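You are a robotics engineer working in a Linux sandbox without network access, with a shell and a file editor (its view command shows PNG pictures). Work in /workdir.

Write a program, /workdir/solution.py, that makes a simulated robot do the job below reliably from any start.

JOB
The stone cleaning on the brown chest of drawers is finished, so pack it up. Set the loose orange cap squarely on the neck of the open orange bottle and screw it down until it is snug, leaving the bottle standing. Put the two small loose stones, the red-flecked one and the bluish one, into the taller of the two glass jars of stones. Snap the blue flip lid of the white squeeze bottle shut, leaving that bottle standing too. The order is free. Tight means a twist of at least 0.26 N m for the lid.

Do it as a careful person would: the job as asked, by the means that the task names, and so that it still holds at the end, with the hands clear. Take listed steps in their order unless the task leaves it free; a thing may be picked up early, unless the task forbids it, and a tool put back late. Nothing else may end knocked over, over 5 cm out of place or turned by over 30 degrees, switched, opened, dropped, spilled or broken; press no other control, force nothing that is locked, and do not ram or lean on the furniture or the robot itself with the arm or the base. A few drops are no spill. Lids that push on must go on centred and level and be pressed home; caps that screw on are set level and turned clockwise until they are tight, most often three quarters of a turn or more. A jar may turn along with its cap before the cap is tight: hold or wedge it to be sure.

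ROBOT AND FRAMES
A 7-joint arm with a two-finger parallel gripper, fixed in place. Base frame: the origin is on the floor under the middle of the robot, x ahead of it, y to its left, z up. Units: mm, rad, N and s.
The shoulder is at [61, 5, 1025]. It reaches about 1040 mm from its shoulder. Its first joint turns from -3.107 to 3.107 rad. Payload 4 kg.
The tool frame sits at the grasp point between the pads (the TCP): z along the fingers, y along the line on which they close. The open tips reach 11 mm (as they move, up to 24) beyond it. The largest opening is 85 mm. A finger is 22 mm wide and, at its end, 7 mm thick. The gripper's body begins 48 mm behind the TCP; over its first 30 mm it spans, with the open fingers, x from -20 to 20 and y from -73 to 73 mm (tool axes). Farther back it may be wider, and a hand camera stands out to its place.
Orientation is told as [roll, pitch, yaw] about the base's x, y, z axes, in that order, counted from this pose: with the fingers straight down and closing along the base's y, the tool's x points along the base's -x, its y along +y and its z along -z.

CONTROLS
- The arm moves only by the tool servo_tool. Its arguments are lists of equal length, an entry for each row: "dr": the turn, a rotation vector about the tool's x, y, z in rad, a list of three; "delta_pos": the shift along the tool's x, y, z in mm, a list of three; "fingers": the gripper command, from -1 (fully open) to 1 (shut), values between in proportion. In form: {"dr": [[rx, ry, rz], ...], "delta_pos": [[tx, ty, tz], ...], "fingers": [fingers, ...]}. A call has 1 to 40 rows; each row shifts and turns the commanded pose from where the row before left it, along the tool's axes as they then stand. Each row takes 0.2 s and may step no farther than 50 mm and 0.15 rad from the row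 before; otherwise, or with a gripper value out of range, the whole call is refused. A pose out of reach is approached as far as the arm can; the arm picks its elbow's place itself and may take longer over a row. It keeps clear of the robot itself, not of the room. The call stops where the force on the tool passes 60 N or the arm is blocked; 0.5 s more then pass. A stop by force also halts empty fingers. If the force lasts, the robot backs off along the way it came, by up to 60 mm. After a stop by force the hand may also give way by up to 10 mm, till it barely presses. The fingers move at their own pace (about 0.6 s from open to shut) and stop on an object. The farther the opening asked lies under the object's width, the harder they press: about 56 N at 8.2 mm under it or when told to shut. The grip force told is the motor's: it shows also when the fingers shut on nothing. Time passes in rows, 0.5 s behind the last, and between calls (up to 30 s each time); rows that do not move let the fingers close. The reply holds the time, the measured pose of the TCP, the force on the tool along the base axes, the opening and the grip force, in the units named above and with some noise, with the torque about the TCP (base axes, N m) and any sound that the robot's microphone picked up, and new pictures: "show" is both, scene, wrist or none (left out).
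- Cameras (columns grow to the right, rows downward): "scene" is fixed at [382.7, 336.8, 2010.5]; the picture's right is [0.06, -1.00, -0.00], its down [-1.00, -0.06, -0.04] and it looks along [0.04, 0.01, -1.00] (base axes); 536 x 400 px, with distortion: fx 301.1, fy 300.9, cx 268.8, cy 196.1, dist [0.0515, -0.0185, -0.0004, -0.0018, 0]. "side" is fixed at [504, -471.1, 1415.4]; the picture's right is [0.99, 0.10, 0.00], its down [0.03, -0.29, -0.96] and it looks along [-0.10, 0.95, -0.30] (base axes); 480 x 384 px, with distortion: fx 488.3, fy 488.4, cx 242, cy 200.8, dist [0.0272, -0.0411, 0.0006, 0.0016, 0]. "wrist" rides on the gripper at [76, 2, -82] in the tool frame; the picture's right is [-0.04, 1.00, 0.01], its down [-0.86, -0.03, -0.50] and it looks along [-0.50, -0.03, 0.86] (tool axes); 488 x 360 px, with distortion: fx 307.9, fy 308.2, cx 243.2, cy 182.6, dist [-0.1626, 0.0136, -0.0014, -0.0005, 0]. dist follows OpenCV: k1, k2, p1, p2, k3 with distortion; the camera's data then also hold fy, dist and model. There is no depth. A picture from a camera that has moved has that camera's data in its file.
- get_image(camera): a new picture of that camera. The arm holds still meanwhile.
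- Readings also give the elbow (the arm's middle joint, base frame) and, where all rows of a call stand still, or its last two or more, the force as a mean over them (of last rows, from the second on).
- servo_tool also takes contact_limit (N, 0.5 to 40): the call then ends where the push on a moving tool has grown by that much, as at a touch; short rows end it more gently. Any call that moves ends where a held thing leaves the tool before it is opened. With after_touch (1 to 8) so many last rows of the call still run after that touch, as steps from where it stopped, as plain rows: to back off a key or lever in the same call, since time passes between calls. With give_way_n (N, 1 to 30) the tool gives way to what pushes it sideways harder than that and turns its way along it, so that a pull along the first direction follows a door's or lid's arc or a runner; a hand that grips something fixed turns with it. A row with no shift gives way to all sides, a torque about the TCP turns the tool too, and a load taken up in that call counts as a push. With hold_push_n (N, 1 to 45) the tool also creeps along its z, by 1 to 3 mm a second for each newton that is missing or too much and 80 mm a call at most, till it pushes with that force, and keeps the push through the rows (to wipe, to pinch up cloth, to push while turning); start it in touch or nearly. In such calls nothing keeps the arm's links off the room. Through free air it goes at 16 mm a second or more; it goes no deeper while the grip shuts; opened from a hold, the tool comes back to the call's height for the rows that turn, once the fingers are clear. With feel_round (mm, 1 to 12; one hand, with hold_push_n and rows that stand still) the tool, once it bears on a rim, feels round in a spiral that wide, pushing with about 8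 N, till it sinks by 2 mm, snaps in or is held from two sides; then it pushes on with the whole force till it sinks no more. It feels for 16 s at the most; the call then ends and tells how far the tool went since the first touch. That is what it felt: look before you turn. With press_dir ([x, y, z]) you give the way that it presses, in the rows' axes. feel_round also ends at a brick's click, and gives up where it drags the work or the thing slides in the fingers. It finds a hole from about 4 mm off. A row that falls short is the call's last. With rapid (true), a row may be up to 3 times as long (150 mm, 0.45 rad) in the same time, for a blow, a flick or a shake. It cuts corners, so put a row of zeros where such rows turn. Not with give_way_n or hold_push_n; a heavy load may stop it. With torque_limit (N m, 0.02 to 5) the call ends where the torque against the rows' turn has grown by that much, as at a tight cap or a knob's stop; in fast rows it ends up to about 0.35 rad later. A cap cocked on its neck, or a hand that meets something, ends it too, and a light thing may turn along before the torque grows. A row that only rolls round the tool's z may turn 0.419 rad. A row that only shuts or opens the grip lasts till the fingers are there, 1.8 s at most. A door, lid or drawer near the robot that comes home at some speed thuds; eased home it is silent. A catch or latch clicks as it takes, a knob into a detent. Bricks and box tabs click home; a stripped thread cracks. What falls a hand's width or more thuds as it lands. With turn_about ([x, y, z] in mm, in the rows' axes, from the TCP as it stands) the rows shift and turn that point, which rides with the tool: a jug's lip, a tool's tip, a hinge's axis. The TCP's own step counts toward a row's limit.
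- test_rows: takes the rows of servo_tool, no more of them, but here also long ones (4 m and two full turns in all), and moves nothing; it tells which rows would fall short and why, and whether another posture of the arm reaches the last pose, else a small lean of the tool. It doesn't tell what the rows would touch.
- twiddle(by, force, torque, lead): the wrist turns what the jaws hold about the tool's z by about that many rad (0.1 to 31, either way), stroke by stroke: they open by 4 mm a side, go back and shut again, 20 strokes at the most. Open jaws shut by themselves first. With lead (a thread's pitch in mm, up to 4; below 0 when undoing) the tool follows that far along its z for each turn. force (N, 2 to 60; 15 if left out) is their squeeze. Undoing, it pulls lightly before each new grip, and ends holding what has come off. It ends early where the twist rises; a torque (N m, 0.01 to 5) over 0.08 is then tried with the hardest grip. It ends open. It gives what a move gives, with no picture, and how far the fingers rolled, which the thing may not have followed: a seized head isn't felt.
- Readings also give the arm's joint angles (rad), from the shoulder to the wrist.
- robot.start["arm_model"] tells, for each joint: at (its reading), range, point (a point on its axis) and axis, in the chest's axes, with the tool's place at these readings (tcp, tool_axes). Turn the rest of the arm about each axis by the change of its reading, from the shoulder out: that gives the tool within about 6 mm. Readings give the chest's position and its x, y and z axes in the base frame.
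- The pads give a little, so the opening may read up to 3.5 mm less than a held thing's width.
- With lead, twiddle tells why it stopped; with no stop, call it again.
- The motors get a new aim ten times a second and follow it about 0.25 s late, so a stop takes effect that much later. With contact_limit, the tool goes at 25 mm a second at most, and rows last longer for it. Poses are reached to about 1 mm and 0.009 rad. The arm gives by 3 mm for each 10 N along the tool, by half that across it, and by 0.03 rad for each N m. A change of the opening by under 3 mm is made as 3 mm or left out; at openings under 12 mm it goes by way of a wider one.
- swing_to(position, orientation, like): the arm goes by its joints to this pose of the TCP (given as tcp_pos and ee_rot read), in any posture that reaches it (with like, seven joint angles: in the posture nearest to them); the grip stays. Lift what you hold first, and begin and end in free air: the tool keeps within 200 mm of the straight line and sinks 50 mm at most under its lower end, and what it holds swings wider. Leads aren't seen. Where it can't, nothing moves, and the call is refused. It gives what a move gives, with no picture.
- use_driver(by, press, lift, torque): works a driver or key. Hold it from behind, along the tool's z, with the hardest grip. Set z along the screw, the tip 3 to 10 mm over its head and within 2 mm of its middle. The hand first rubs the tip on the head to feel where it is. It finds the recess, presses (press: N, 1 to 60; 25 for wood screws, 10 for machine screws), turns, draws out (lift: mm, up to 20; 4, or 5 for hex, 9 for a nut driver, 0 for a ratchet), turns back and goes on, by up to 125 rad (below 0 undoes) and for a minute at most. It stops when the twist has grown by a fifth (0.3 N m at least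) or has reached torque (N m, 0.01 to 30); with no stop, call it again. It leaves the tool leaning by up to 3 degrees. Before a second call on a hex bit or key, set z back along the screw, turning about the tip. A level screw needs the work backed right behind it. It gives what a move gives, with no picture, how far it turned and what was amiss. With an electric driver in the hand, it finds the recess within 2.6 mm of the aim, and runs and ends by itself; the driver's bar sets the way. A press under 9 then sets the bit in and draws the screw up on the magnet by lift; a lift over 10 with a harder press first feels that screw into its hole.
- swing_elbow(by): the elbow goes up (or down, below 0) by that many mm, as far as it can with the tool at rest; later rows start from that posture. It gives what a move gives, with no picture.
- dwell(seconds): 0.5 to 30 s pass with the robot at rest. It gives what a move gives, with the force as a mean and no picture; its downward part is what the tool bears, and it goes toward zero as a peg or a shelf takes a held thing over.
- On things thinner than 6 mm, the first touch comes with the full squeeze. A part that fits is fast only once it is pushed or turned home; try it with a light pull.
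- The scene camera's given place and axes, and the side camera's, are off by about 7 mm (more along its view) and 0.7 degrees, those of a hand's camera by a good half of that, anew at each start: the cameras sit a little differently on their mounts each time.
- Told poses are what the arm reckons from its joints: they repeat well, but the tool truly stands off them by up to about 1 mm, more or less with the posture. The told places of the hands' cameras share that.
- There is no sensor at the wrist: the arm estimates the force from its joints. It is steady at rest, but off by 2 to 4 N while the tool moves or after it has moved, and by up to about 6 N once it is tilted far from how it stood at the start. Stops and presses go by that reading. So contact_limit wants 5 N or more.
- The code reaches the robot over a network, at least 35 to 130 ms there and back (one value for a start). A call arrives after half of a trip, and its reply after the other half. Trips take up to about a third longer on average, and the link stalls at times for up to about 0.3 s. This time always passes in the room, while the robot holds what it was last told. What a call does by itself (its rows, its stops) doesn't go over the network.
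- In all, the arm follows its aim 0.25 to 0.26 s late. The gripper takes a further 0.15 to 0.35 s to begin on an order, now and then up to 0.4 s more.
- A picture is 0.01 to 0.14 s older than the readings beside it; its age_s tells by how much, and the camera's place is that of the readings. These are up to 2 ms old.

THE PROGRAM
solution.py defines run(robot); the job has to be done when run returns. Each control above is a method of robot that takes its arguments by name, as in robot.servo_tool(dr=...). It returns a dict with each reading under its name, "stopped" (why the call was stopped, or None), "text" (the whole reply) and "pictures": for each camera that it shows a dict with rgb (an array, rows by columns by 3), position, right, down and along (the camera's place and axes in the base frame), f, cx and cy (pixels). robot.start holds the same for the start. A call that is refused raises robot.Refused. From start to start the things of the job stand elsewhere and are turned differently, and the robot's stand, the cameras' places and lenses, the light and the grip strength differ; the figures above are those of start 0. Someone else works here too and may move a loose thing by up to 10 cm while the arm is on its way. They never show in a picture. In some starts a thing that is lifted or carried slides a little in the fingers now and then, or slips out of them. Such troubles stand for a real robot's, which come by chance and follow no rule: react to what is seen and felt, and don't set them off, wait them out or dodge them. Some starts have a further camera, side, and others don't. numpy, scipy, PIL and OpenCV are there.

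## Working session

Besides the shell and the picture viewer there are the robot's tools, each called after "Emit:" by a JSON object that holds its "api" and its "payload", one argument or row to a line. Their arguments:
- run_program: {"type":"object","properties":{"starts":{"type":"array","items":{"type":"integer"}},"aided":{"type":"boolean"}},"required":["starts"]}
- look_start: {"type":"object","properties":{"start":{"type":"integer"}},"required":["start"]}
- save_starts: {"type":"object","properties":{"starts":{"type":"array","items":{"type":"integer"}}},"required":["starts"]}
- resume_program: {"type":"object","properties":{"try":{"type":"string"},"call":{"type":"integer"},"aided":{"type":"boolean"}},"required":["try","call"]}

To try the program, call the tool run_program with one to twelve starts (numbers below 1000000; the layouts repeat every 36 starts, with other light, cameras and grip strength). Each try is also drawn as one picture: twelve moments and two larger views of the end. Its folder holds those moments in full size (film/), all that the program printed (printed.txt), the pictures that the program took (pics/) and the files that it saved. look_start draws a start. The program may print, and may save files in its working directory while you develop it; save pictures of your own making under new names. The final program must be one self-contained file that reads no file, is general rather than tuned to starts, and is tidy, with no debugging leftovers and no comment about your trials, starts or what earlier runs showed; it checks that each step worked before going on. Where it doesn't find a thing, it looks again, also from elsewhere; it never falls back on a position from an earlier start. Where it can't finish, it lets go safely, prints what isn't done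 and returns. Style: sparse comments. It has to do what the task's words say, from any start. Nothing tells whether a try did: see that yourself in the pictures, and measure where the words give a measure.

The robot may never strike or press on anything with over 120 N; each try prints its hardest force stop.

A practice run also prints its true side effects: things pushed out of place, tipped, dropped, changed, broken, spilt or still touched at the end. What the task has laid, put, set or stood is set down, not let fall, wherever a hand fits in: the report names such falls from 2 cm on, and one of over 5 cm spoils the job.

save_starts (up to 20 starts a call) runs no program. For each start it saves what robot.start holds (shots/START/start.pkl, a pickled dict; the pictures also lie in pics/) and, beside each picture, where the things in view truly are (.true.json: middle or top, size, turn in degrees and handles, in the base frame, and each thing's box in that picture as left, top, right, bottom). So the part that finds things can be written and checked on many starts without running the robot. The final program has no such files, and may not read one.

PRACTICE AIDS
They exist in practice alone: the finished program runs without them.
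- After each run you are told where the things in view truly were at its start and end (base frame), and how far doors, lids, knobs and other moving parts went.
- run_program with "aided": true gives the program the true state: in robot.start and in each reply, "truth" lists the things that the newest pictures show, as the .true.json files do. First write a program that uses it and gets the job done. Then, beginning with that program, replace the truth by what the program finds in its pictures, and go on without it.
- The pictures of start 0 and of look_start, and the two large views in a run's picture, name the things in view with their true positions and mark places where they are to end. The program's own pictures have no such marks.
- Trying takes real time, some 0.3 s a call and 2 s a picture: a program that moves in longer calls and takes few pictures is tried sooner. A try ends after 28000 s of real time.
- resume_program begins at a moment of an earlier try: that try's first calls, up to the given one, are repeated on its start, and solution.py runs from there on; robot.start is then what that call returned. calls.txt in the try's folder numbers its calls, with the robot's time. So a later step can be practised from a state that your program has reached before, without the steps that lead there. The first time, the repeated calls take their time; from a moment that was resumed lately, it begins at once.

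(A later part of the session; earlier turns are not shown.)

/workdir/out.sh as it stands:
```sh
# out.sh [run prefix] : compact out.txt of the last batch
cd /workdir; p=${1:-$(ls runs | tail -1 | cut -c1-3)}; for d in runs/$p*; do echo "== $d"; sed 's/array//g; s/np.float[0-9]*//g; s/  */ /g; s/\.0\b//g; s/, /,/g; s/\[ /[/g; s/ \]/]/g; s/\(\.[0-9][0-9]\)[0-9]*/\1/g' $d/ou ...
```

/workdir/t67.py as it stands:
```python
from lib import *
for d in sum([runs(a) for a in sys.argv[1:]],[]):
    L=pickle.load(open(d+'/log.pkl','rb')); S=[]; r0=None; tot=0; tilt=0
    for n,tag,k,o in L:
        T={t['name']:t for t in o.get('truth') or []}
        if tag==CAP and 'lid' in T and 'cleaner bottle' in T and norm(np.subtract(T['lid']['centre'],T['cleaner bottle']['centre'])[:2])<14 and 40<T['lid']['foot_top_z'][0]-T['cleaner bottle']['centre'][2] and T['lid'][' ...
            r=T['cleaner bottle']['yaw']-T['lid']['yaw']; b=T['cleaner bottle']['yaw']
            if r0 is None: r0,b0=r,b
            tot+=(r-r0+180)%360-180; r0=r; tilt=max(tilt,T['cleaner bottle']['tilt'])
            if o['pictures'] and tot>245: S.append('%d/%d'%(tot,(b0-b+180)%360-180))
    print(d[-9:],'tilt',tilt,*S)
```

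```bash
cd /workdir && sh build.sh && cat src/50_move.py && sed -n 335,405p src/60_job.py
```

```text
# ---------------------------------------------------------------- moving and looking

class Looker:
    """Takes the hand about above the chest, and pictures with it."""

    def __init__(self, robot):
        self.robot = robot
        self.arm = Arm(robot)
        self.calibration = Calibration()
        self.top = self.room = self.load = None

    def route(self, poses, straight=0.0):
        """Poses along the way that the joints would take, or nearer to the straight line."""
        arm, path = self.arm, []
        for first, last in zip(poses, poses[1:]):
            a, b = arm.posture(*first), arm.posture(*last)
            count = int(np.abs((a - b) * [3, 3, 0, 2, 1, 1, 0.6]).max() / 0.2) + 2
            for t in np.linspace(0, 1, count + 1)[1:-1]:
                position, axes = arm.pose_of(a + (b - a) * t)
                line = first[0] + (last[0] - first[0]) * t
                path.append(arm.eased(position + (line - position) * straight, axes) or (position, axes))
            path.append(last)
        return path

    def travel(self, pose, **options):
        """Go through free air to a pose; from among things, up first."""
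        arm, body = self.arm, hand_points(round(self.arm.width))
        away = unit(at_height(arm.position - arm.shoulder, 0))
        climb = [arm.aim] + [arm.eased(arm.aim[0] + (UP + away * out) * up, arm.aim[1])
                             for out in (0, 0.5, -0.5, 1, -1) for up in range(20, 200, 20)]
        start = next((p for p in climb if p and self.room.clearance([p], body) > 15), arm.aim)
        need = np.clip(self.room.clearance([start, pose], body) - 5, 2, 25)
        lifts = [UP * up - self.top.back * out for up, out in
                 ((0, 0), (40, 0), (80, 0), (60, 50), (130, 0), (120, 100), (190, 0), (190, 150))]
        for lift, straight in itertools.product(lifts, (0.0, 1.0)):
            via = [arm.eased(position + lift, axes) for position, axes in (start, pose) if lift.any()]
            path = self.route([start] + [p for p in via if p] + [pose], straight)
            if self.room.clearance(path, body) >= need:
                break
        else:
            raise Trouble("the hand has no free way")
        arrived = arm.move([start] + path, **options)
        if arm.stopped and "robot's body" not in arm.stopped:
            raise Trouble("the arm " + arm.stopped)
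        if not arrived or abs(arm.joints[2]) > 0.3 and self.room.clearance([pose], body) > 24:
            if not arm.swing(*pose) and not arrived:
                raise Trouble("the arm fell short")

    def viewpoint(self, eye, target, spin):
        """The easy and free pose that comes nearest to seeing `target` from `eye`."""
        arm, body = self.arm, hand_points(round(self.arm.width))
        steps = np.arange(-10, 11) * (20 + 1.5 * np.abs(np.arange(-10, 11)))
        tries = combinations(steps, steps, [-80, -40, 0, 40, 90, 150], around(16))
        found = []
        for nod in (0.12, 0.3, -0.05):
            positions, axes = arm.camera_poses(eye + tries[:, :3], target, tries[:, 3], nod)
            q = arm.posture(positions, axes)
            good = (arm.reaches(positions, axes, 0.04) & (q[:, 1] > 0.22) & (np.abs(q[:, 0] + 0.15) < 1.5)
                    & (np.abs(q[:, 6]) < 2.2) & (axes[:, 2, 2] < -0.45))
            cost = (norm(tries[:, :3] * [1, 1, 0.6]) / 25 + 0.5 * np.abs(q[:, 6] - spin)
                    + 0.4 * norm(q - arm.joints) + 6 * abs(nod - 0.12))
            found += zip(cost[good], positions[good], axes[good])
        for _, position, axes in sorted(found, key=lambda f: f[0]):
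            if self.room.clearance([(position, axes)], body) > 29:
                return position, axes
        raise Trouble("no place to look from")

    def snap(self):
        """A picture of the hand camera from where it is."""
        self.arm.move([], rest=1, show="wrist")
        view = View(self.arm.reply["pictures"]["wrist"])
        view.correct(self.calibration.mount)
        view.mask_fingers(*self.arm.pose, self.arm.width)
        if self.load:
            view.usable &= ~view.cover(self.arm.position + self.load.outline @ self.arm.axes.T)
        classify(view, self.top)
        return view

    def tour(self, sights):
        """Pictures of (eye, target, wrist angle); those that can't be had are left out."""
        views = []
        for sight in sights:
            try:
                self.travel(self.viewpoint(*sight))
            except Trouble as trouble:
                print("#", trouble)
                if self.arm.stopped:
                    raise
                continue
            views.append(self.snap())
        if len(views) < min(2, len(sights)):
            raise Trouble("too few pictures")
        return views

    def circle(self, point, height, radius=85):
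        """Pictures of a point from four sides, the last from nearly above."""
        away = unit(at_height(point - self.arm.shoulder, 0))
        return self.tour([(point + (away * u + np.cross(UP, away) * w) * radius + UP * height, point, 0)
                          for u, w in ((-0.3, 1), (-1, 0), (-0.3, -1), (0.2, 0))])

    def calibrate(self, views):
        for view in views:
            self.calibration.add(view)
        self.calibration.solve()

    def get_ready(self):
        """Rise into the elbow-up posture and find the level of the chest's top."""
        arm = self.arm
        if arm.position[2] < 1250:
            arm.move([(at_height(arm.position, 1250), arm.axes)])
        scene = View(self.robot.start["pictures"]["scene"])
        top = self.top = rough_top(scene, arm.shoulder)
        self.room = Room(top, lambda points: ceiling(top, points) * 1.4)
        out = bearing(arm.position - arm.shoulder)
        spin = np.clip(arm.posture(*arm.pose)[6], -2, 2)
        for turned, z, distance in itertools.product((1, 0.5, 0), (1260, 1235), (440, 400, 470)):
            if arm.swing(at_height(arm.shoulder + heading(out) * distance, z), tool_axes(out + spin * turned)):
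                break
        middle = np.clip(top.local(arm.shoulder)[0], -200, 100)
        stops = (-160, -60, 1.6), (0, -140, 0.5), (0, 20, -0.5), (160, -60, -1.6)
        views = self.tour([(top.point([middle + along, back, 590]), top.point([0.5 * middle, 0, 0]),
                            turn * np.sign(spin)) for along, back, turn in stops])
        self.calibrate(views)
        z = top_height(views, top)
        self.top = Top(scene.on_level(scene.project(top.grid(10.0).reshape(-1, 3)), z), z, arm.shoulder)
        self.room = Room(self.top, lambda points: ceiling(self.top, points))
        return views

    def overview(self, shift=0.0):
        top = self.top
        stops = [(along, -0.9) for along in (0.65, 0.3, -0.05, -0.4, -0.75)]
        stops += [(along, 0.25) for along in (-0.95, -0.65, -0.35, -0.05, 0.25, 0.6)]
        return self.tour([(top.point([along * top.half[0] + shift, back * top.half[1], 0.6 * top.z]),
                           top.point([0.85 * along * top.half[0], 0, 0]), 0) for along, back in stops])


        self.approach(way[:0:-1])
        arm.move(moved(way[:1], -3 * UP), step=2, contact_limit=5)
        self.let_go(load.opening)
        self.withdraw()

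    # ------------------------------------------------------------ the stones

    def plan_drop(self, jar, foot):
        """The most upright way down into the jar."""
        room, body = self.scene.room(JAR), hand_points(40)
        rim = at_height(jar, self.top.z + JAR_HEIGHTS[0] * jar[3])
        plans = []
        for pitch, yaw in itertools.product(np.arange(-3, 7) * 0.1, around(24)):
            axes = tool_axes(yaw, pitch)
            low = rim - UP * 50 - axes @ foot, axes
            if self.arm.reaches(*low, 0.03) and self.arm.reaches(low[0] - 75 * axes[:, 2], axes):
                merit = worth(room.clearance([low], body)) - 20 * abs(pitch) - 0.7 * abs(self.arm.posture(*low)[6])
                plans.append((merit, low))
        for _, low in sorted(plans, key=lambda plan: -plan[0]):
            way = self.rising(low, -low[1][:, 2], 75, room, 40)
            if way and room.clearance(way, body) > 4:
                print("# drop", low[1][2, 2], room.clearance(way, body))
                return way
        raise Trouble("the hand has no room at the jar")

    def pick_stone(self, name):
        """Take a stone, across its narrow side if there is room, for there it cannot twist out."""
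        views, place = self.look_at(name)
        patch, score = fit_stone(views, self.top, place)
        print("# stone", score)
        if score < 0.55:
            raise Trouble("it is not where it was seen")
        grasps = combinations(around(72), np.arange(-8, 13) * 0.08, np.arange(-3, 4) * 0.05, [-4, 0, 4], [3])
        grasps[:, 4] -= 12 * np.abs(grasps[:, 2])
        spans = np.ptp(patch @ heading(around(72) + np.pi / 2).T, axis=0)
        costs = np.abs(grasps) @ [0, 12, 28, 0.6, 0] + 0.8 * np.interp(grasps[:, 0], around(72), spans - spans.min())

        def locate(pictures, place):
            seen, score = fit_stone(pictures, self.top, place)
            if not shows_speckle(pictures[0], place) or score > 0.82 and not near(seen.mean(0), place, 9):
                raise Trouble("it is not where it was seen")
            return place

        self.pick(name, patch.mean(0), round(0.039 * self.top.z), grasps, costs, locate)

    def pack_stone(self, name):
        arm = self.arm
        if len(self.scene.jars) < 2:
            raise Trouble("the two jars were not found")
        self.pick_stone(name)
        jar = self.scene.jars[0]
        way = self.plan_drop(jar, self.load.foot)
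        self.carry_to(way)
        if not shows_stack(self.snap(), jar):
            self.doubt(JAR, jar)
        self.approach(way[:0:-1])
        arm.move(moved(way[:1], 14 * way[0][1][:, 2]), step=2, contact_limit=5)
        print("# rim", arm.position[2] - way[0][0][2], arm.width)
        if not arm.stopped or arm.holding and arm.position[2] > way[0][0][2] + 20:
            raise Trouble("the hand did not feel the jar's rim at the expected depth")
        arm.shift(-2.5 * arm.axes[:, 2])
        self.let_go(arm.width + 6)
        self.withdraw()
        arm.grip(0)
        if arm.holding:
            raise Trouble("it stayed between the fingers")
        dev_jar(self, name)

    # ------------------------------------------------------------ the cap

    def plan_turns(self, room, mouth, pitch, foot):
```

Emit:
{"api": "run_program", "payload": {
  "starts": [26,29],
  "aided": true
}}

```text
start 26: the program ran to its end; ended at 1441 s after 698 calls; force stops 0; side effects: none; picture: runs/037_start26/film.png
truly, at the start (base frame, mm): cleaner bottle middle [330.0, 187.0, 841.0], turned -6.0 degrees; jasper stone middle [325.0, 364.0, 737.0], turned -28.0 degrees; tall jar middle [476.0, 322.0, 836.0], turned -160.0 degrees; sodalite stone middle [341.0, 288.0, 737.0], turned 3.0 degrees; cream cleanser flip lid middle [430.0, -63.0, 920.0], turned to 135.2 degrees (shut 0.0, open 150.0); field stone middle [476.0, 324.0, 873.0], turned -38.0 degrees; field stone middle [443.0, 73.0, 821.0], turned 25.0 degrees; field stone middle [474.0, 319.0, 847.0], turned -3.0 degrees; field stone middle [442.0, 75.0, 795.0], turned 158.0 degrees; short jar middle [444.0, 76.0, 806.0], turned 136.0 degrees; field stone middle [478.0, 323.0, 821.0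], turned -90.0 degrees; mounted sketch middle [583.0, 221.0, 861.0], turned -105.0 degrees; cream cleanser middle [428.0, -30.0, 818.0], turned -177.0 degrees; field stone middle [443.0, 78.0, 770.0], turned -24.0 degrees; field stone middle [471.0, 320.0, 795.0], turned -152.0 degrees; lid middle [349.0, 35.0, 738.0], turned 177.0 degrees
truly, at the end (base frame, mm): cleaner bottle middle [332.0, 231.0, 842.0], turned -7.0 degrees; jasper stone middle [451.0, 293.0, 743.0], turned 178.0 degrees; tall jar middle [476.0, 322.0, 836.0], turned -160.0 degrees; sodalite stone middle [476.0, 320.0, 895.0], turned -47.0 degrees; cream cleanser flip lid middle [428.0, -30.0, 913.0], turned to -0.0 degrees (shut 0.0, open 150.0); cream cleanser middle [428.0, -30.0, 818.0], turned -177.0 degrees; field stone middle [443.0, 73.0, 821.0], turned 25.0 degrees; field stone middle [442.0, 75.0, 795.0], turned 158.0 degrees; short jar middle [444.0, 76.0, 806.0], turned 136.0 degrees; field stone middle [443.0, 78.0, 770.0], turned -24.0 degrees; lid middle [332.0, 231.0, 948.0], turned 155.0 degrees; field stone middle [444.0, 77.0, 744.0], turned 162.0 degrees; baseball glove middle [489.0, -193.0, 798.0], turned -177.0 degrees; model car middle [575.0, -21.0, 743.0], turned -177.0 degrees; mounted sketch middle [583.0, 221.0, 861.0], turned -105.0 degrees; field stone middle [476.0, 325.0, 873.0], turned -37.0 degrees
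truly, parts that move: cream cleanser flip lid turns from 0 (shut) to 150 (open) degrees: 135.2 at the start, -0 to 135.2 on the way, -0 at the end; piano key c eight slides from 0 (shut) to 9 (open) mm: -0 at the start, -0 to -0 on the way, -0 at the end; corner chest top drawer slides from 0 (shut) to 276 (open) mm: 0 at the start, 0 to 0 on the way, 0 at the end; piano key b seven slides from 0 (shut) to 9 (open) mm: -0 at the start, -0 to -0 on the way, -0 at the end; piano key a sharp seven slides from 0 (shut) to 9 (open) mm: -0 at the start, -0 to -0 on the way, -0 at the end
orange cap: the hand fell short
red-flecked stone: the two jars were not found
red-flecked stone: the tall jar is no longer where it was seen

start 29: the program ran to its end; ended at 1390 s after 751 calls; force stops 0; side effects: none; picture: runs/037_start29/film.png
truly, at the start (base frame, mm): cleaner bottle middle [277.0, -572.0, 995.0], turned -33.0 degrees; jasper stone middle [336.0, -424.0, 874.0], turned -157.0 degrees; tall jar middle [426.0, -461.0, 988.0], turned -171.0 degrees; sodalite stone middle [242.0, -165.0, 873.0], turned -154.0 degrees; cream cleanser flip lid middle [330.0, -869.0, 1082.0], turned to 121.5 degrees (shut 0.0, open 150.0); wooden urn middle [364.0, -219.0, 961.0], turned 155.0 degrees; piano key c eight middle [342.0, 75.0, 823.0], slid to -0.0 (shut 0.0, open 11.0); piano key a sharp seven middle [375.0, 111.0, 834.0], slid to -0.0 (shut 0.0, open 11.0); piano key b seven middle [339.0, 99.0, 823.0], slid to -0.0 (shut 0.0, open 11.0); piano key g sharp seven middle [377.0, 136.0, 834.0], slid to -0.0 (shut 0.0, open 11.0); piano key a seven middle [333.0, 127.0, 823.0], slid to -0.0 (shut 0.0, open 11.0); piano key f sharp seven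 middle [379.0, 161.0, 834.0], slid to -0.0 (shut 0.0, open 11.0); sock rabbit middle [529.0, -295.0, 990.0], turned -69.0 degrees; piano key g seven middle [335.0, 152.0, 823.0], slid to -0.0 (shut 0.0, open 11.0); piano key f seven middle [345.0, 178.0, 823.0], slid to -0.0 (shut 0.0, open 11.0); piano key d sharp seven middle [383.0, 211.0, 834.0], slid to -0.0 (shut 0.0, open 11.0)
truly, at the end (base frame, mm): cleaner bottle middle [293.0, -593.0, 995.0], turned -33.0 degrees; jasper stone middle [433.0, -468.0, 1057.0], turned 8.0 degrees; tall jar middle [426.0, -461.0, 988.0], turned -171.0 degrees; sodalite stone middle [242.0, -165.0, 873.0], turned -154.0 degrees; cream cleanser flip lid middle [333.0, -835.0, 1071.0], turned to -0.0 degrees (shut 0.0, open 150.0); wooden urn middle [364.0, -219.0, 961.0], turned 155.0 degrees; field stone middle [427.0, -459.0, 1031.0], turned -49.0 degrees; field stone middle [424.0, -465.0, 1001.0], turned -14.0 degrees; field stone middle [428.0, -461.0, 971.0], turned -101.0 degrees; field stone middle [420.0, -463.0, 941.0], turned -162.0 degrees; lid middle [293.0, -593.0, 1118.0], turned -85.0 degrees; sock rabbit middle [529.0, -295.0, 990.0], turned -69.0 degrees; field stone middle [425.0, -463.0, 911.0], turned -175.0 degrees; field stone middle [427.0, -462.0, 882.0], turned 52.0 degrees
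truly, parts that move: cream cleanser flip lid turns from 0 (shut) to 150 (open) degrees: 121.5 at the start, -0 to 121.5 on the way, -0 at the end; piano key c eight slides from 0 (shut) to 11 (open) mm: -0 at the start, -0 to -0 on the way, -0 at the end; piano key a sharp seven slides from 0 (shut) to 11 (open) mm: -0 at the start, -0 to -0 on the way, -0 at the end; piano key b seven slides from 0 (shut) to 11 (open) mm: -0 at the start, -0 to -0 on the way, -0 at the end; piano key g sharp seven slides from 0 (shut) to 11 (open) mm: -0 at the start, -0 to -0 on the way, -0 at the end; piano key a seven slides from 0 (shut) to 11 (open) mm: -0 at the start, -0 to -0 on the way, -0 at the end; piano key f sharp seven slides from 0 (shut) to 11 (open) mm: -0 at the start, -0 to -0 on the way, -0 at the end; piano key g seven slides from 0 (shut) to 11 (open) mm: -0 at the start, -0 to -0 on the way, -0 at the end
bluish stone: too few pictures
bluish stone: the hand has no room at it
bluish stone: the hand has no room at it
bluish stone: the hand has no room at it
bluish stone: the hand has no room at it
bluish stone: the hand has no room at it
bluish stone: NOT done
```

```bash
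cd /workdir && sh out.sh 037_start26; sh out.sh 037_start29; python3 t67.py 037; cat t21.py
```

```text
== runs/037_start26
# [0.35,0.25,0.14,0.07,0.04,-0.09]
# [0.72,0.29,0.11]
# [0.77,0.32]
# urn [0.52,0.44,0.26]
# [0.96,0.28]
# [0.78,0.18]
# [0.85,0.12]
@ z 1.25 [462. 188.] {red: 0,blu: 0,ora: 0,fli: 31,tal: 1}
# mouth 0.93
@ err orange b [0.54 -0.13]
# cap [3.21 -1.23 -0. -0.3] 0.82
@ err orange c [-1.26 -0.06]
# plan 54.86 0.8 -0.06
# plan 45.86 0.8 -0.06
# plan 45.86 0.8 3.93
# give 1
# cap [0.85 0.24 -0. -0.69] 0.90
# offset [0.67 0.21 0.]
@ err orange c [-0.59 0.15]
# width 36
orange cap: the hand fell short
# [0.27,0.26,0.14,0.11,0.05,0.03]
# [0.8,0.19,0.08]
# [0.79,0.27]
# urn [0.53,0.51,0.16]
# [0.93,0.17]
# [0.79,0.14]
# [0.13,0.09]
@ z 1.25 [462. 188.] {red: 0,blu: 0,ora: 0,fli: 31,tal: 1}
# [0.36,0.19,0.14,0.14,0.11,0.06]
# [0.82,0.16,0.07]
# [0.77,0.35]
# urn [0.35,0.63,0.18]
# [0.96,0.34]
# [0.81,0.16]
# [0.76,0.21]
@ z 1.25 [462. 188.] {red: 0,blu: 0,ora: 0,fli: 25,tal: 0}
# mouth 0.93
@ err orange b [0.59 -0.1]
# cap [2.11 -3.33 -0. -0.14] 0.80
@ err orange c [-0.8 -0.64]
# plan 54.84 -0.05 -1.27
# plan 45.84 0.70 7.54
# give 0
# cap [0.73 0.38 0. -0.68] 0.91
# offset [0.53 0.26 0.]
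@ err orange c [-0.27 -0.38]
# width 36.4
# mouth close 40 [1.45 0.3] 0.89
# first 0.31
# seat 0 0.31 16.51
@ bottle [331,187,842] -6 0 cap [331,187,951] 67 0
# tw 50:225 49:91 48:821 = 0.72 crept -2 lag 12
# tw 49:68 47:311 49:652 = 0.34 crept -1.6 lag 8
# tw 50:56 50:80 51:441 = 0.35 crept -1.1 lag 15
# tw 50:05 48:240 48:556 = 0.31 crept 0.5 lag 4
# tw 51:143 48:232 49:493 = 0.25 crept -0 lag 6
# tw 50:-175 48:131 47:613 = 0.48 crept 0.1 lag 9
# lags 0 1 5 6 5 1 5 6 5 1 3 6 7 0 5 14 -23 -9 -23 -11 -23 -13 -23 -9 -23 -10 -23 -9 2 4.40
@ bottle [332,231,842] -7 0 cap [332,231,948] 155 0
red-flecked stone: the two jars were not found
# [0.34,0.26,0.14,0.07,0.05,-0.04]
# [0.38,0.05,0.02]
# [0.78,0.39]
# urn [0.55,0.44,0.13]
# [0.97,0.26]
# [0.6,0.16]
# [0.14,0.1]
@ z 1.25 [462. 188.] {red: 0,blu: 0,ora: 1,fli: 31,tal: 2}
# stone 0.98
@ err red-flec [-0.69 -1.15]
# plan 46 0 24.36
# give 0
# offset [0. 0. 0.]
@ err red-flec [-0.69 -1.15]
# touch -5.04 True
# width 23.1
# drop -1 48.26
# jar 0.01
red-flecked stone: the tall jar is no longer where it was seen
# [0.3,0.22,0.19,0.11,0.1,-0.11]
# [0.37,0.04,0.04]
# [0.55,0.27]
# urn [0.53,0.45,0.14]
# [0.26,0.12]
# [0.58,0.22]
# [0.07,0.07]
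@ z 1.25 [462. 188.] {blu: 0,ora: 0,fli: 31,tal: 1}
# [0.37,0.35,0.12,0.1,0.06,0.03]
# [0.43,0.03,0.04]
# [0.76,0.34]
# urn [0.38,0.64,0.16]
# [0.96,0.25]
# [0.67,0.12]
# [0.22,0.1]
@ z 1.25 [462. 188.] {red: 1,blu: 0,ora: 4,fli: 25,tal: 1}
# stone 0.98
@ err red-flec [-0.4 -1.86]
# plan 46 0 25.20
# give 0
# offset [0. 0. 0.]
@ err red-flec [-0.4 -1.86]
# touch -5.14 True
# width 22.8
# drop -1 45.54
# jar 0.32
# rim -1.51 22.8
@ JAR k0.96 [-1. -7. 9.] to [[-1.,-7.,9.]] stack [-1,2,0,0,-4,0,1,2,0,-3,-5,0,0,-1,0,1,1,0]
# stone 1
@ err bluish s [-0.57 -1.39]
# plan 46 -0.48 11.39
# give 0
# offset [0. 0. 0.]
@ err bluish s [-0.57 -1.39]
# touch -4.18 True
# width 28.9
# drop -1 47.20
# jar 0.28
# rim -1.34 28.9
@ JAR k0.96 [1. -2. 9.] to [[-2.,-38.,-143.],[1.,-2.,9.]] stack [-2,2,0,0,-3,0,0,3,0,-3,-4,0,0,-1,0,0,1,0]
# lid [427.62 -30.35 910.73 17.35 -1.52 2.31] 0.97
# flap -1 14
# lid close [-0.45 0.24] 0.92
# press [-0.2 0.5 -2.7] [0.08 -0.4 -8.] [-1.8 3.5 14.2] click
@ lid -0 [428,-30,818] -177 0
orange cap: done
red-flecked stone: done
bluish stone: done
flip lid: done
== runs/037_start29
# [0.34,0.32,0.17,0.14,0.09,0.03]
# [0.72,0.42,0.16]
# [0.77,0.25]
# urn [0.39,0.34,0.23]
# [0.74,0.18]
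# [0.92,0.18]
# [0.66,0.11]
@ z 1.5 [538. 216.] {red: 0,blu: 1,ora: 1,fli: 32,tal: 2}
# mouth 0.88
@ err orange b [-1.86 0.22]
# cap [-0.11 1.14 0. 0.54] 0.72
@ err orange c [-1.97 -0.26]
# plan 59.06 0.70 20.64
# give 0
# cap [0.52 0.08 0. -0.14] 0.86
# offset [0.53 0.06 0.]
@ err orange c [-1.45 -0.2]
# width 42
# mouth close 60 [0.41 -0.12] 0.87
# first 0
# seat 0 0 15.85
@ bottle [277,-571,995] -33 0 cap [277,-571,1121] -175 0
# tw 38:126 37:-51 35:61 34:83 = 0.11 crept 14.1 lag 17
# tw 42:124 41:421 29:194 = None crept 8.6 lag 22
# tw 27:93 26:181 23:154 = -0.03 crept -2.3 lag 20
# tw 26:-43 26:50 22:-33 = -0.09 crept -5.6 lag 23
# tw 26:153 25:381 20:123 = -0.26 crept -2.4 lag 23
# tw 26:281 26:281 22:94 = -0.18 crept -3.9 lag 23
# tw 26:52 25:71 22:162 = 0.08 crept -2.8 lag 16
# tw 26:62 24:230 22:223 = -0.00 crept -1.7 lag 21
# tw 26:-325 26:-362 23:-30 = 0.32 crept 1.7 lag 22
# lags 0 0 -2 -2 1 -1 -1 -3 0 0 0 1 0 0 1 9 -23 -11 -23 -7 -23 -11 -23 -16 -23 -7 -23 -14 -23 -14 -23 -8 -23 -9 -1 4.54
@ bottle [293,-593,995] -33 0 cap [293,-593,1118] -85 0
# stone 1
@ err red-flec [-1.31 -0.4]
# plan 52 -0.48 23.26
# give 0
# offset [0. 0. 0.]
@ err red-flec [-1.31 -0.4]
# touch -4.83 False
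# width 30.5
# drop -0.99 33.78
# jar 0.31
# rim 5.87 30.5
@ JAR k1.12 [10. 1. 11.] to [[10.,1.,11.]] stack [-1,2,0,2,-4,0,1,2,0,-2,-6,0,1,-2,0,1,0,0]
# the hand has no free way
bluish stone: too few pictures
# [0.34,0.33,0.12,0.11,-0.11,-0.41]
# [0.33,0.08,0.06]
# [0.78,0.15]
# urn [0.33,0.58,0.41]
# [0.22,0.2]
# [0.93,0.13]
# [0.32,0.13]
@ z 1.5 [538. 216.] {blu: 2,ora: 5,fli: 32,tal: 1}
# stone 0.99
@ err bluish s [-0.63 -1.6]
# plan 52 None -inf
# plan 43 None -inf
# plan 43 None -inf
# plan 43 None -inf
# plan 43 None -inf
bluish stone: the hand has no room at it
# [0.36,0.32,0.16,0.16,0.12,0.08]
# [0.3,0.05,0.05]
# [0.77,0.28]
# urn [0.33,0.74,0.34]
# [0.14,0.12]
# [0.94,0.12]
# [0.17,0.14]
@ z 1.5 [538. 216.] {blu: 1,ora: 6,fli: 3,tal: 3}
# stone 0.99
@ err bluish s [-0.41 -1.5]
# plan 52 None -inf
# plan 43 None -inf
# plan 43 None -inf
# plan 43 None -inf
# plan 43 None -inf
bluish stone: the hand has no room at it
# [0.38,0.34,0.14,0.1,0.08,0.06]
# [0.35,0.06,0.05]
# [0.77,0.2]
# urn [0.32,0.34,0.72]
# [0.16,0.14]
# [0.93,0.14]
# [0.13,0.11]
@ z 1.5 [538. 216.] {blu: 1,ora: 5,fli: 32,tal: 2}
# lid [331.27 -835.48 1066.63 19.42 -1.66 2.05] 0.96
# flap -0.36 14
# lid close [0.52 -0.76] 0.60
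# press [-0.1 -0.5 -2.2] [0.33 -1.59 -33.08] [-0.8 3.6 28.5] 
# thrust [0.7 -2.7 -3.8] [1.3 0.2 4.5] click stopped in row 1: the arm was blocked hand on something outside; the commanded pose is now the measured one
@ lid -0 [333,-836,964] 176 0
# stone 0.99
@ err bluish s [-0.64 -1.61]
# plan 52 None -inf
# plan 43 None -inf
# plan 43 None -inf
# plan 43 None -inf
# plan 43 None -inf
bluish stone: the hand has no room at it
# [0.33,0.33,0.15,0.13,0.12,-0.38]
# [0.33,0.08,0.07]
# [0.84,0.11]
# urn [0.34,0.59,0.41]
# [0.2,0.19]
# [0.93,0.12]
# [0.33,0.15]
@ z 1.5 [538. 216.] {blu: 1,ora: 5,fli: 3,tal: 2}
# stone 0.99
@ err bluish s [-0.74 -1.84]
# plan 52 None -inf
# plan 43 None -inf
# plan 43 None -inf
# plan 43 None -inf
# plan 43 None -inf
bluish stone: the hand has no room at it
# [0.36,0.32,0.16,0.15,0.14,0.12]
# [0.32,0.05,0.05]
# [0.84,0.17]
# urn [0.35,0.73,0.35]
# [0.19,0.16]
# [0.94,0.12]
# [0.16,0.13]
@ z 1.5 [538. 216.] {blu: 1,ora: 5,fli: 3,tal: 2}
# stone 0.99
@ err bluish s [-0.59 -1.38]
# plan 52 None -inf
# plan 43 None -inf
# plan 43 None -inf
# plan 43 None -inf
# plan 43 None -inf
bluish stone: the hand has no room at it
orange cap: done
red-flecked stone: done
bluish stone: NOT done
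flip lid: done
7_start26 tilt 2 251/3 261/11 268/21 268/-24 270/-3 270/-27 271/-4 270/-26 270/-3 271/-23 271/1 270/-23 270/0 271/-22 271/1 271/1
7_start29 tilt 1 248/2 254/14 261/25 261/-22 269/-5 269/-18 269/3 270/-22 270/1 269/-21 270/1 269/-18 270/5 270/-21 270/1 270/-22 270/0 270/-20 269/4 269/-21 269/0 270/0
from lib import *
import re
np.set_printoptions(precision=2)
def show(d,tag,a=0,b=None):
    L=pickle.load(open('runs/'+d+'/log.pkl','rb'))
    R=[(i,)+l for i,l in enumerate(L) if l[1].startswith(tag) and 'tcp_pos' in l[3]]
    for i,n,t,k,o in R[a:b]:
        txt=[l for l in o['text'].split('\n') if not re.match(r'(time|tcp_pos|ee_rot|ft_force|moment|grip_width|gripper_force|joint angles|elbow|chest|mean force)',l) and l.strip()]
        print(i,n[:5],len(k.get('dr',[])),{a:b for a,b in k.items() if a in('contact_limit','show')},np.array(o['tcp_pos']),np.array(o['ft_force']).round(),np.array(o['joint angles']),o['grip_width'],' '.join(txt)[:260])
if __name__=='__main__':
    show(sys.argv[1],sys.argv[2],int(sys.argv[3]),int(sys.argv[4]) if len(sys.argv)>4 else None)
```

```bash
cd /workdir; sed -n 305,336p src/60_job.py; cat src/45_scene.py
```

```text
        dev_err(name, place + offset)
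        arm.aim = arm.pose
        way[:4] = moved(way[:4], offset)
        if not arm.move(way[2::-1], step=6, contact_limit=7) and norm(arm.position - way[0][0]) > 5:
            raise Trouble("the hand did not get down to it")
        arm.grip(width + 5)
        if name != CAP:  # a stone is safe only with the tips right down on the top
            arm.shift(-7 * UP, step=1.5, contact_limit=5)
            print("# touch", arm.position[2] - way[0][0][2], bool(arm.stopped))
        arm.grip(0, rest=2)
        print("# width", arm.width)
        if not 0.5 * width < arm.width < width + 8:
            arm.grip(load.opening)
            raise Trouble("the fingers missed it")
        self.load = load
        del scene.small[name]
        self.withdraw()
        self.check_load()

    def put_down(self):
        """Set the load on a free spot of the top, near where it was taken from."""
        arm, load = self.arm, self.load
        position, axes = load.way[0]
        places = self.top.grid(15.0, -45).reshape(-1, 3) - axes @ load.foot
        all_axes, body = np.broadcast_to(axes, (len(places), 3, 3)), hand_points(load.opening)
        gaps = self.room.gaps(places, all_axes, np.vstack([body, load.outline]))
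        merits = worth(gaps) - 0.02 * norm(places - position)
        ways = (self.rising((places[i], axes), UP, 36, self.room, load.opening) for i in np.argsort(-merits)[:200])
        way = next((way for way in ways if way and self.room.clearance(way, body) > 8), load.way)
        self.carry_to(way)
        self.approach(way[:0:-1])
        arm.move(moved(way[:1], -3 * UP), step=2, contact_limit=5)
class Scene:
    """Where the things of the job are, and how high the rest may reach."""

    def __init__(self, views, top, capped=False):
        self.top, self.views = top, list(views)
        self.jars = find_jars(views, top)
        self.mouth = find_bottle(views, top, capped)
        self.lid = find_lid(views, top)
        self.urn = find_urn(views, top)
        self.small = find_small(views, top, self.jars)
        self.known = [(place, 25) for place in self.small.values()] + [(jar, jar[3] + 14) for jar in self.jars]
        if self.urn is not None:
            self.known.append((self.urn, self.urn[3] + 14))
        if self.mouth is not None:
            self.yaw, _ = fit_bottle(views, top, self.mouth, np.arange(-0.2, 3.4, 0.05))
            self.known += [(self.mouth[:3] + heading(self.yaw) * side, 50) for side in (-22, 22)]

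    def clutter(self, grid):
        """Heights of what has no model: pale and orange things reach as high as nearly all pictures show them."""
        views, top, inside = self.views, self.top, self.top.holds(grid, 10)
        taken = (share(views, "bare", grid, steepness) < 0.5) & inside
        for place, radius in self.known:
            taken &= ~near(grid, place, radius)
        taken = ndimage.binary_fill_holes(morph(taken, cv2.MORPH_OPEN, 3))
        taken |= morph(taken, cv2.MORPH_DILATE, 5) & ~inside
        brown = morph(taken & (share(views, "plush", grid + 30 * UP, steepness) < 0.3), cv2.MORPH_OPEN, 5)
        brown = morph(brown, cv2.MORPH_DILATE, 5)
        heights = np.where(brown, 0.205 * top.z, 36.0) * taken
        levels = np.arange(42.0, 0.42 * top.z, 6.0)
        if taken.any():
            points = grid[taken][:, None] + UP * levels[:, None]
            seen = np.maximum(share(views, "usable", points), 0.3)
            shown = np.maximum(share(views, "plush", points) * ~brown[taken][:, None], share(views, "orange", points))
            solid = (shown > 0.84 * seen) & (levels < ceiling(top, points))
            heights[taken] = np.maximum(heights[taken], (solid * (levels + 8)).max(1))
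        return cv2.morphologyEx(heights, cv2.MORPH_OPEN, disc(1))

    def heights(self, grid, without, give):
        """`give` shrinks, by so many cells, the things that may be brushed without harm."""
        def posts(rows):
            return np.max([heights] + [tall * near(grid, place, radius) for place, radius, tall in rows], 0)

        z, heights = self.top.z, self.clutter(grid)
        if self.urn is not None:
            heights = posts((self.urn, part * self.urn[3], tall * z)
                            for part, tall in ((1, 0.14), (0.8, 0.155), (0.52, 0.22), (0.2, 0.26)))
        if self.lid is not None:
            heights[near(grid, self.lid, 85) & (heights > 0.205 * z)] = 0.205 * z
        firm = [(place, 19, 24) for name, place in self.small.items() if name != without]
        firm += [(jar, jar[3], tall * jar[3]) for jar, tall in zip(self.jars, JAR_HEIGHTS)][without == JAR:]
        if self.lid is not None and without != LID:
            firm.append((self.lid, 45, self.lid[2] + 55 - z))
        if self.mouth is not None:
            tall = self.mouth[2] - z
            oval = np.abs((grid - self.mouth[:3]) @ rot(UP * self.yaw))[..., :2] / [0.215 * tall, 0.136 * tall]
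            heights = np.maximum(heights, 0.8 * tall * (np.sum(oval ** 2.5, -1) < 1))
            firm += [(self.mouth, 22, tall + 24), (self.mouth, 28, tall - 15)] * (without != BOTTLE)
        heights = cv2.erode(heights, disc(give))
        return posts(firm)

    def room(self, without=None, give=0):
        return Room(self.top, lambda grid: self.heights(grid, without, give))
```

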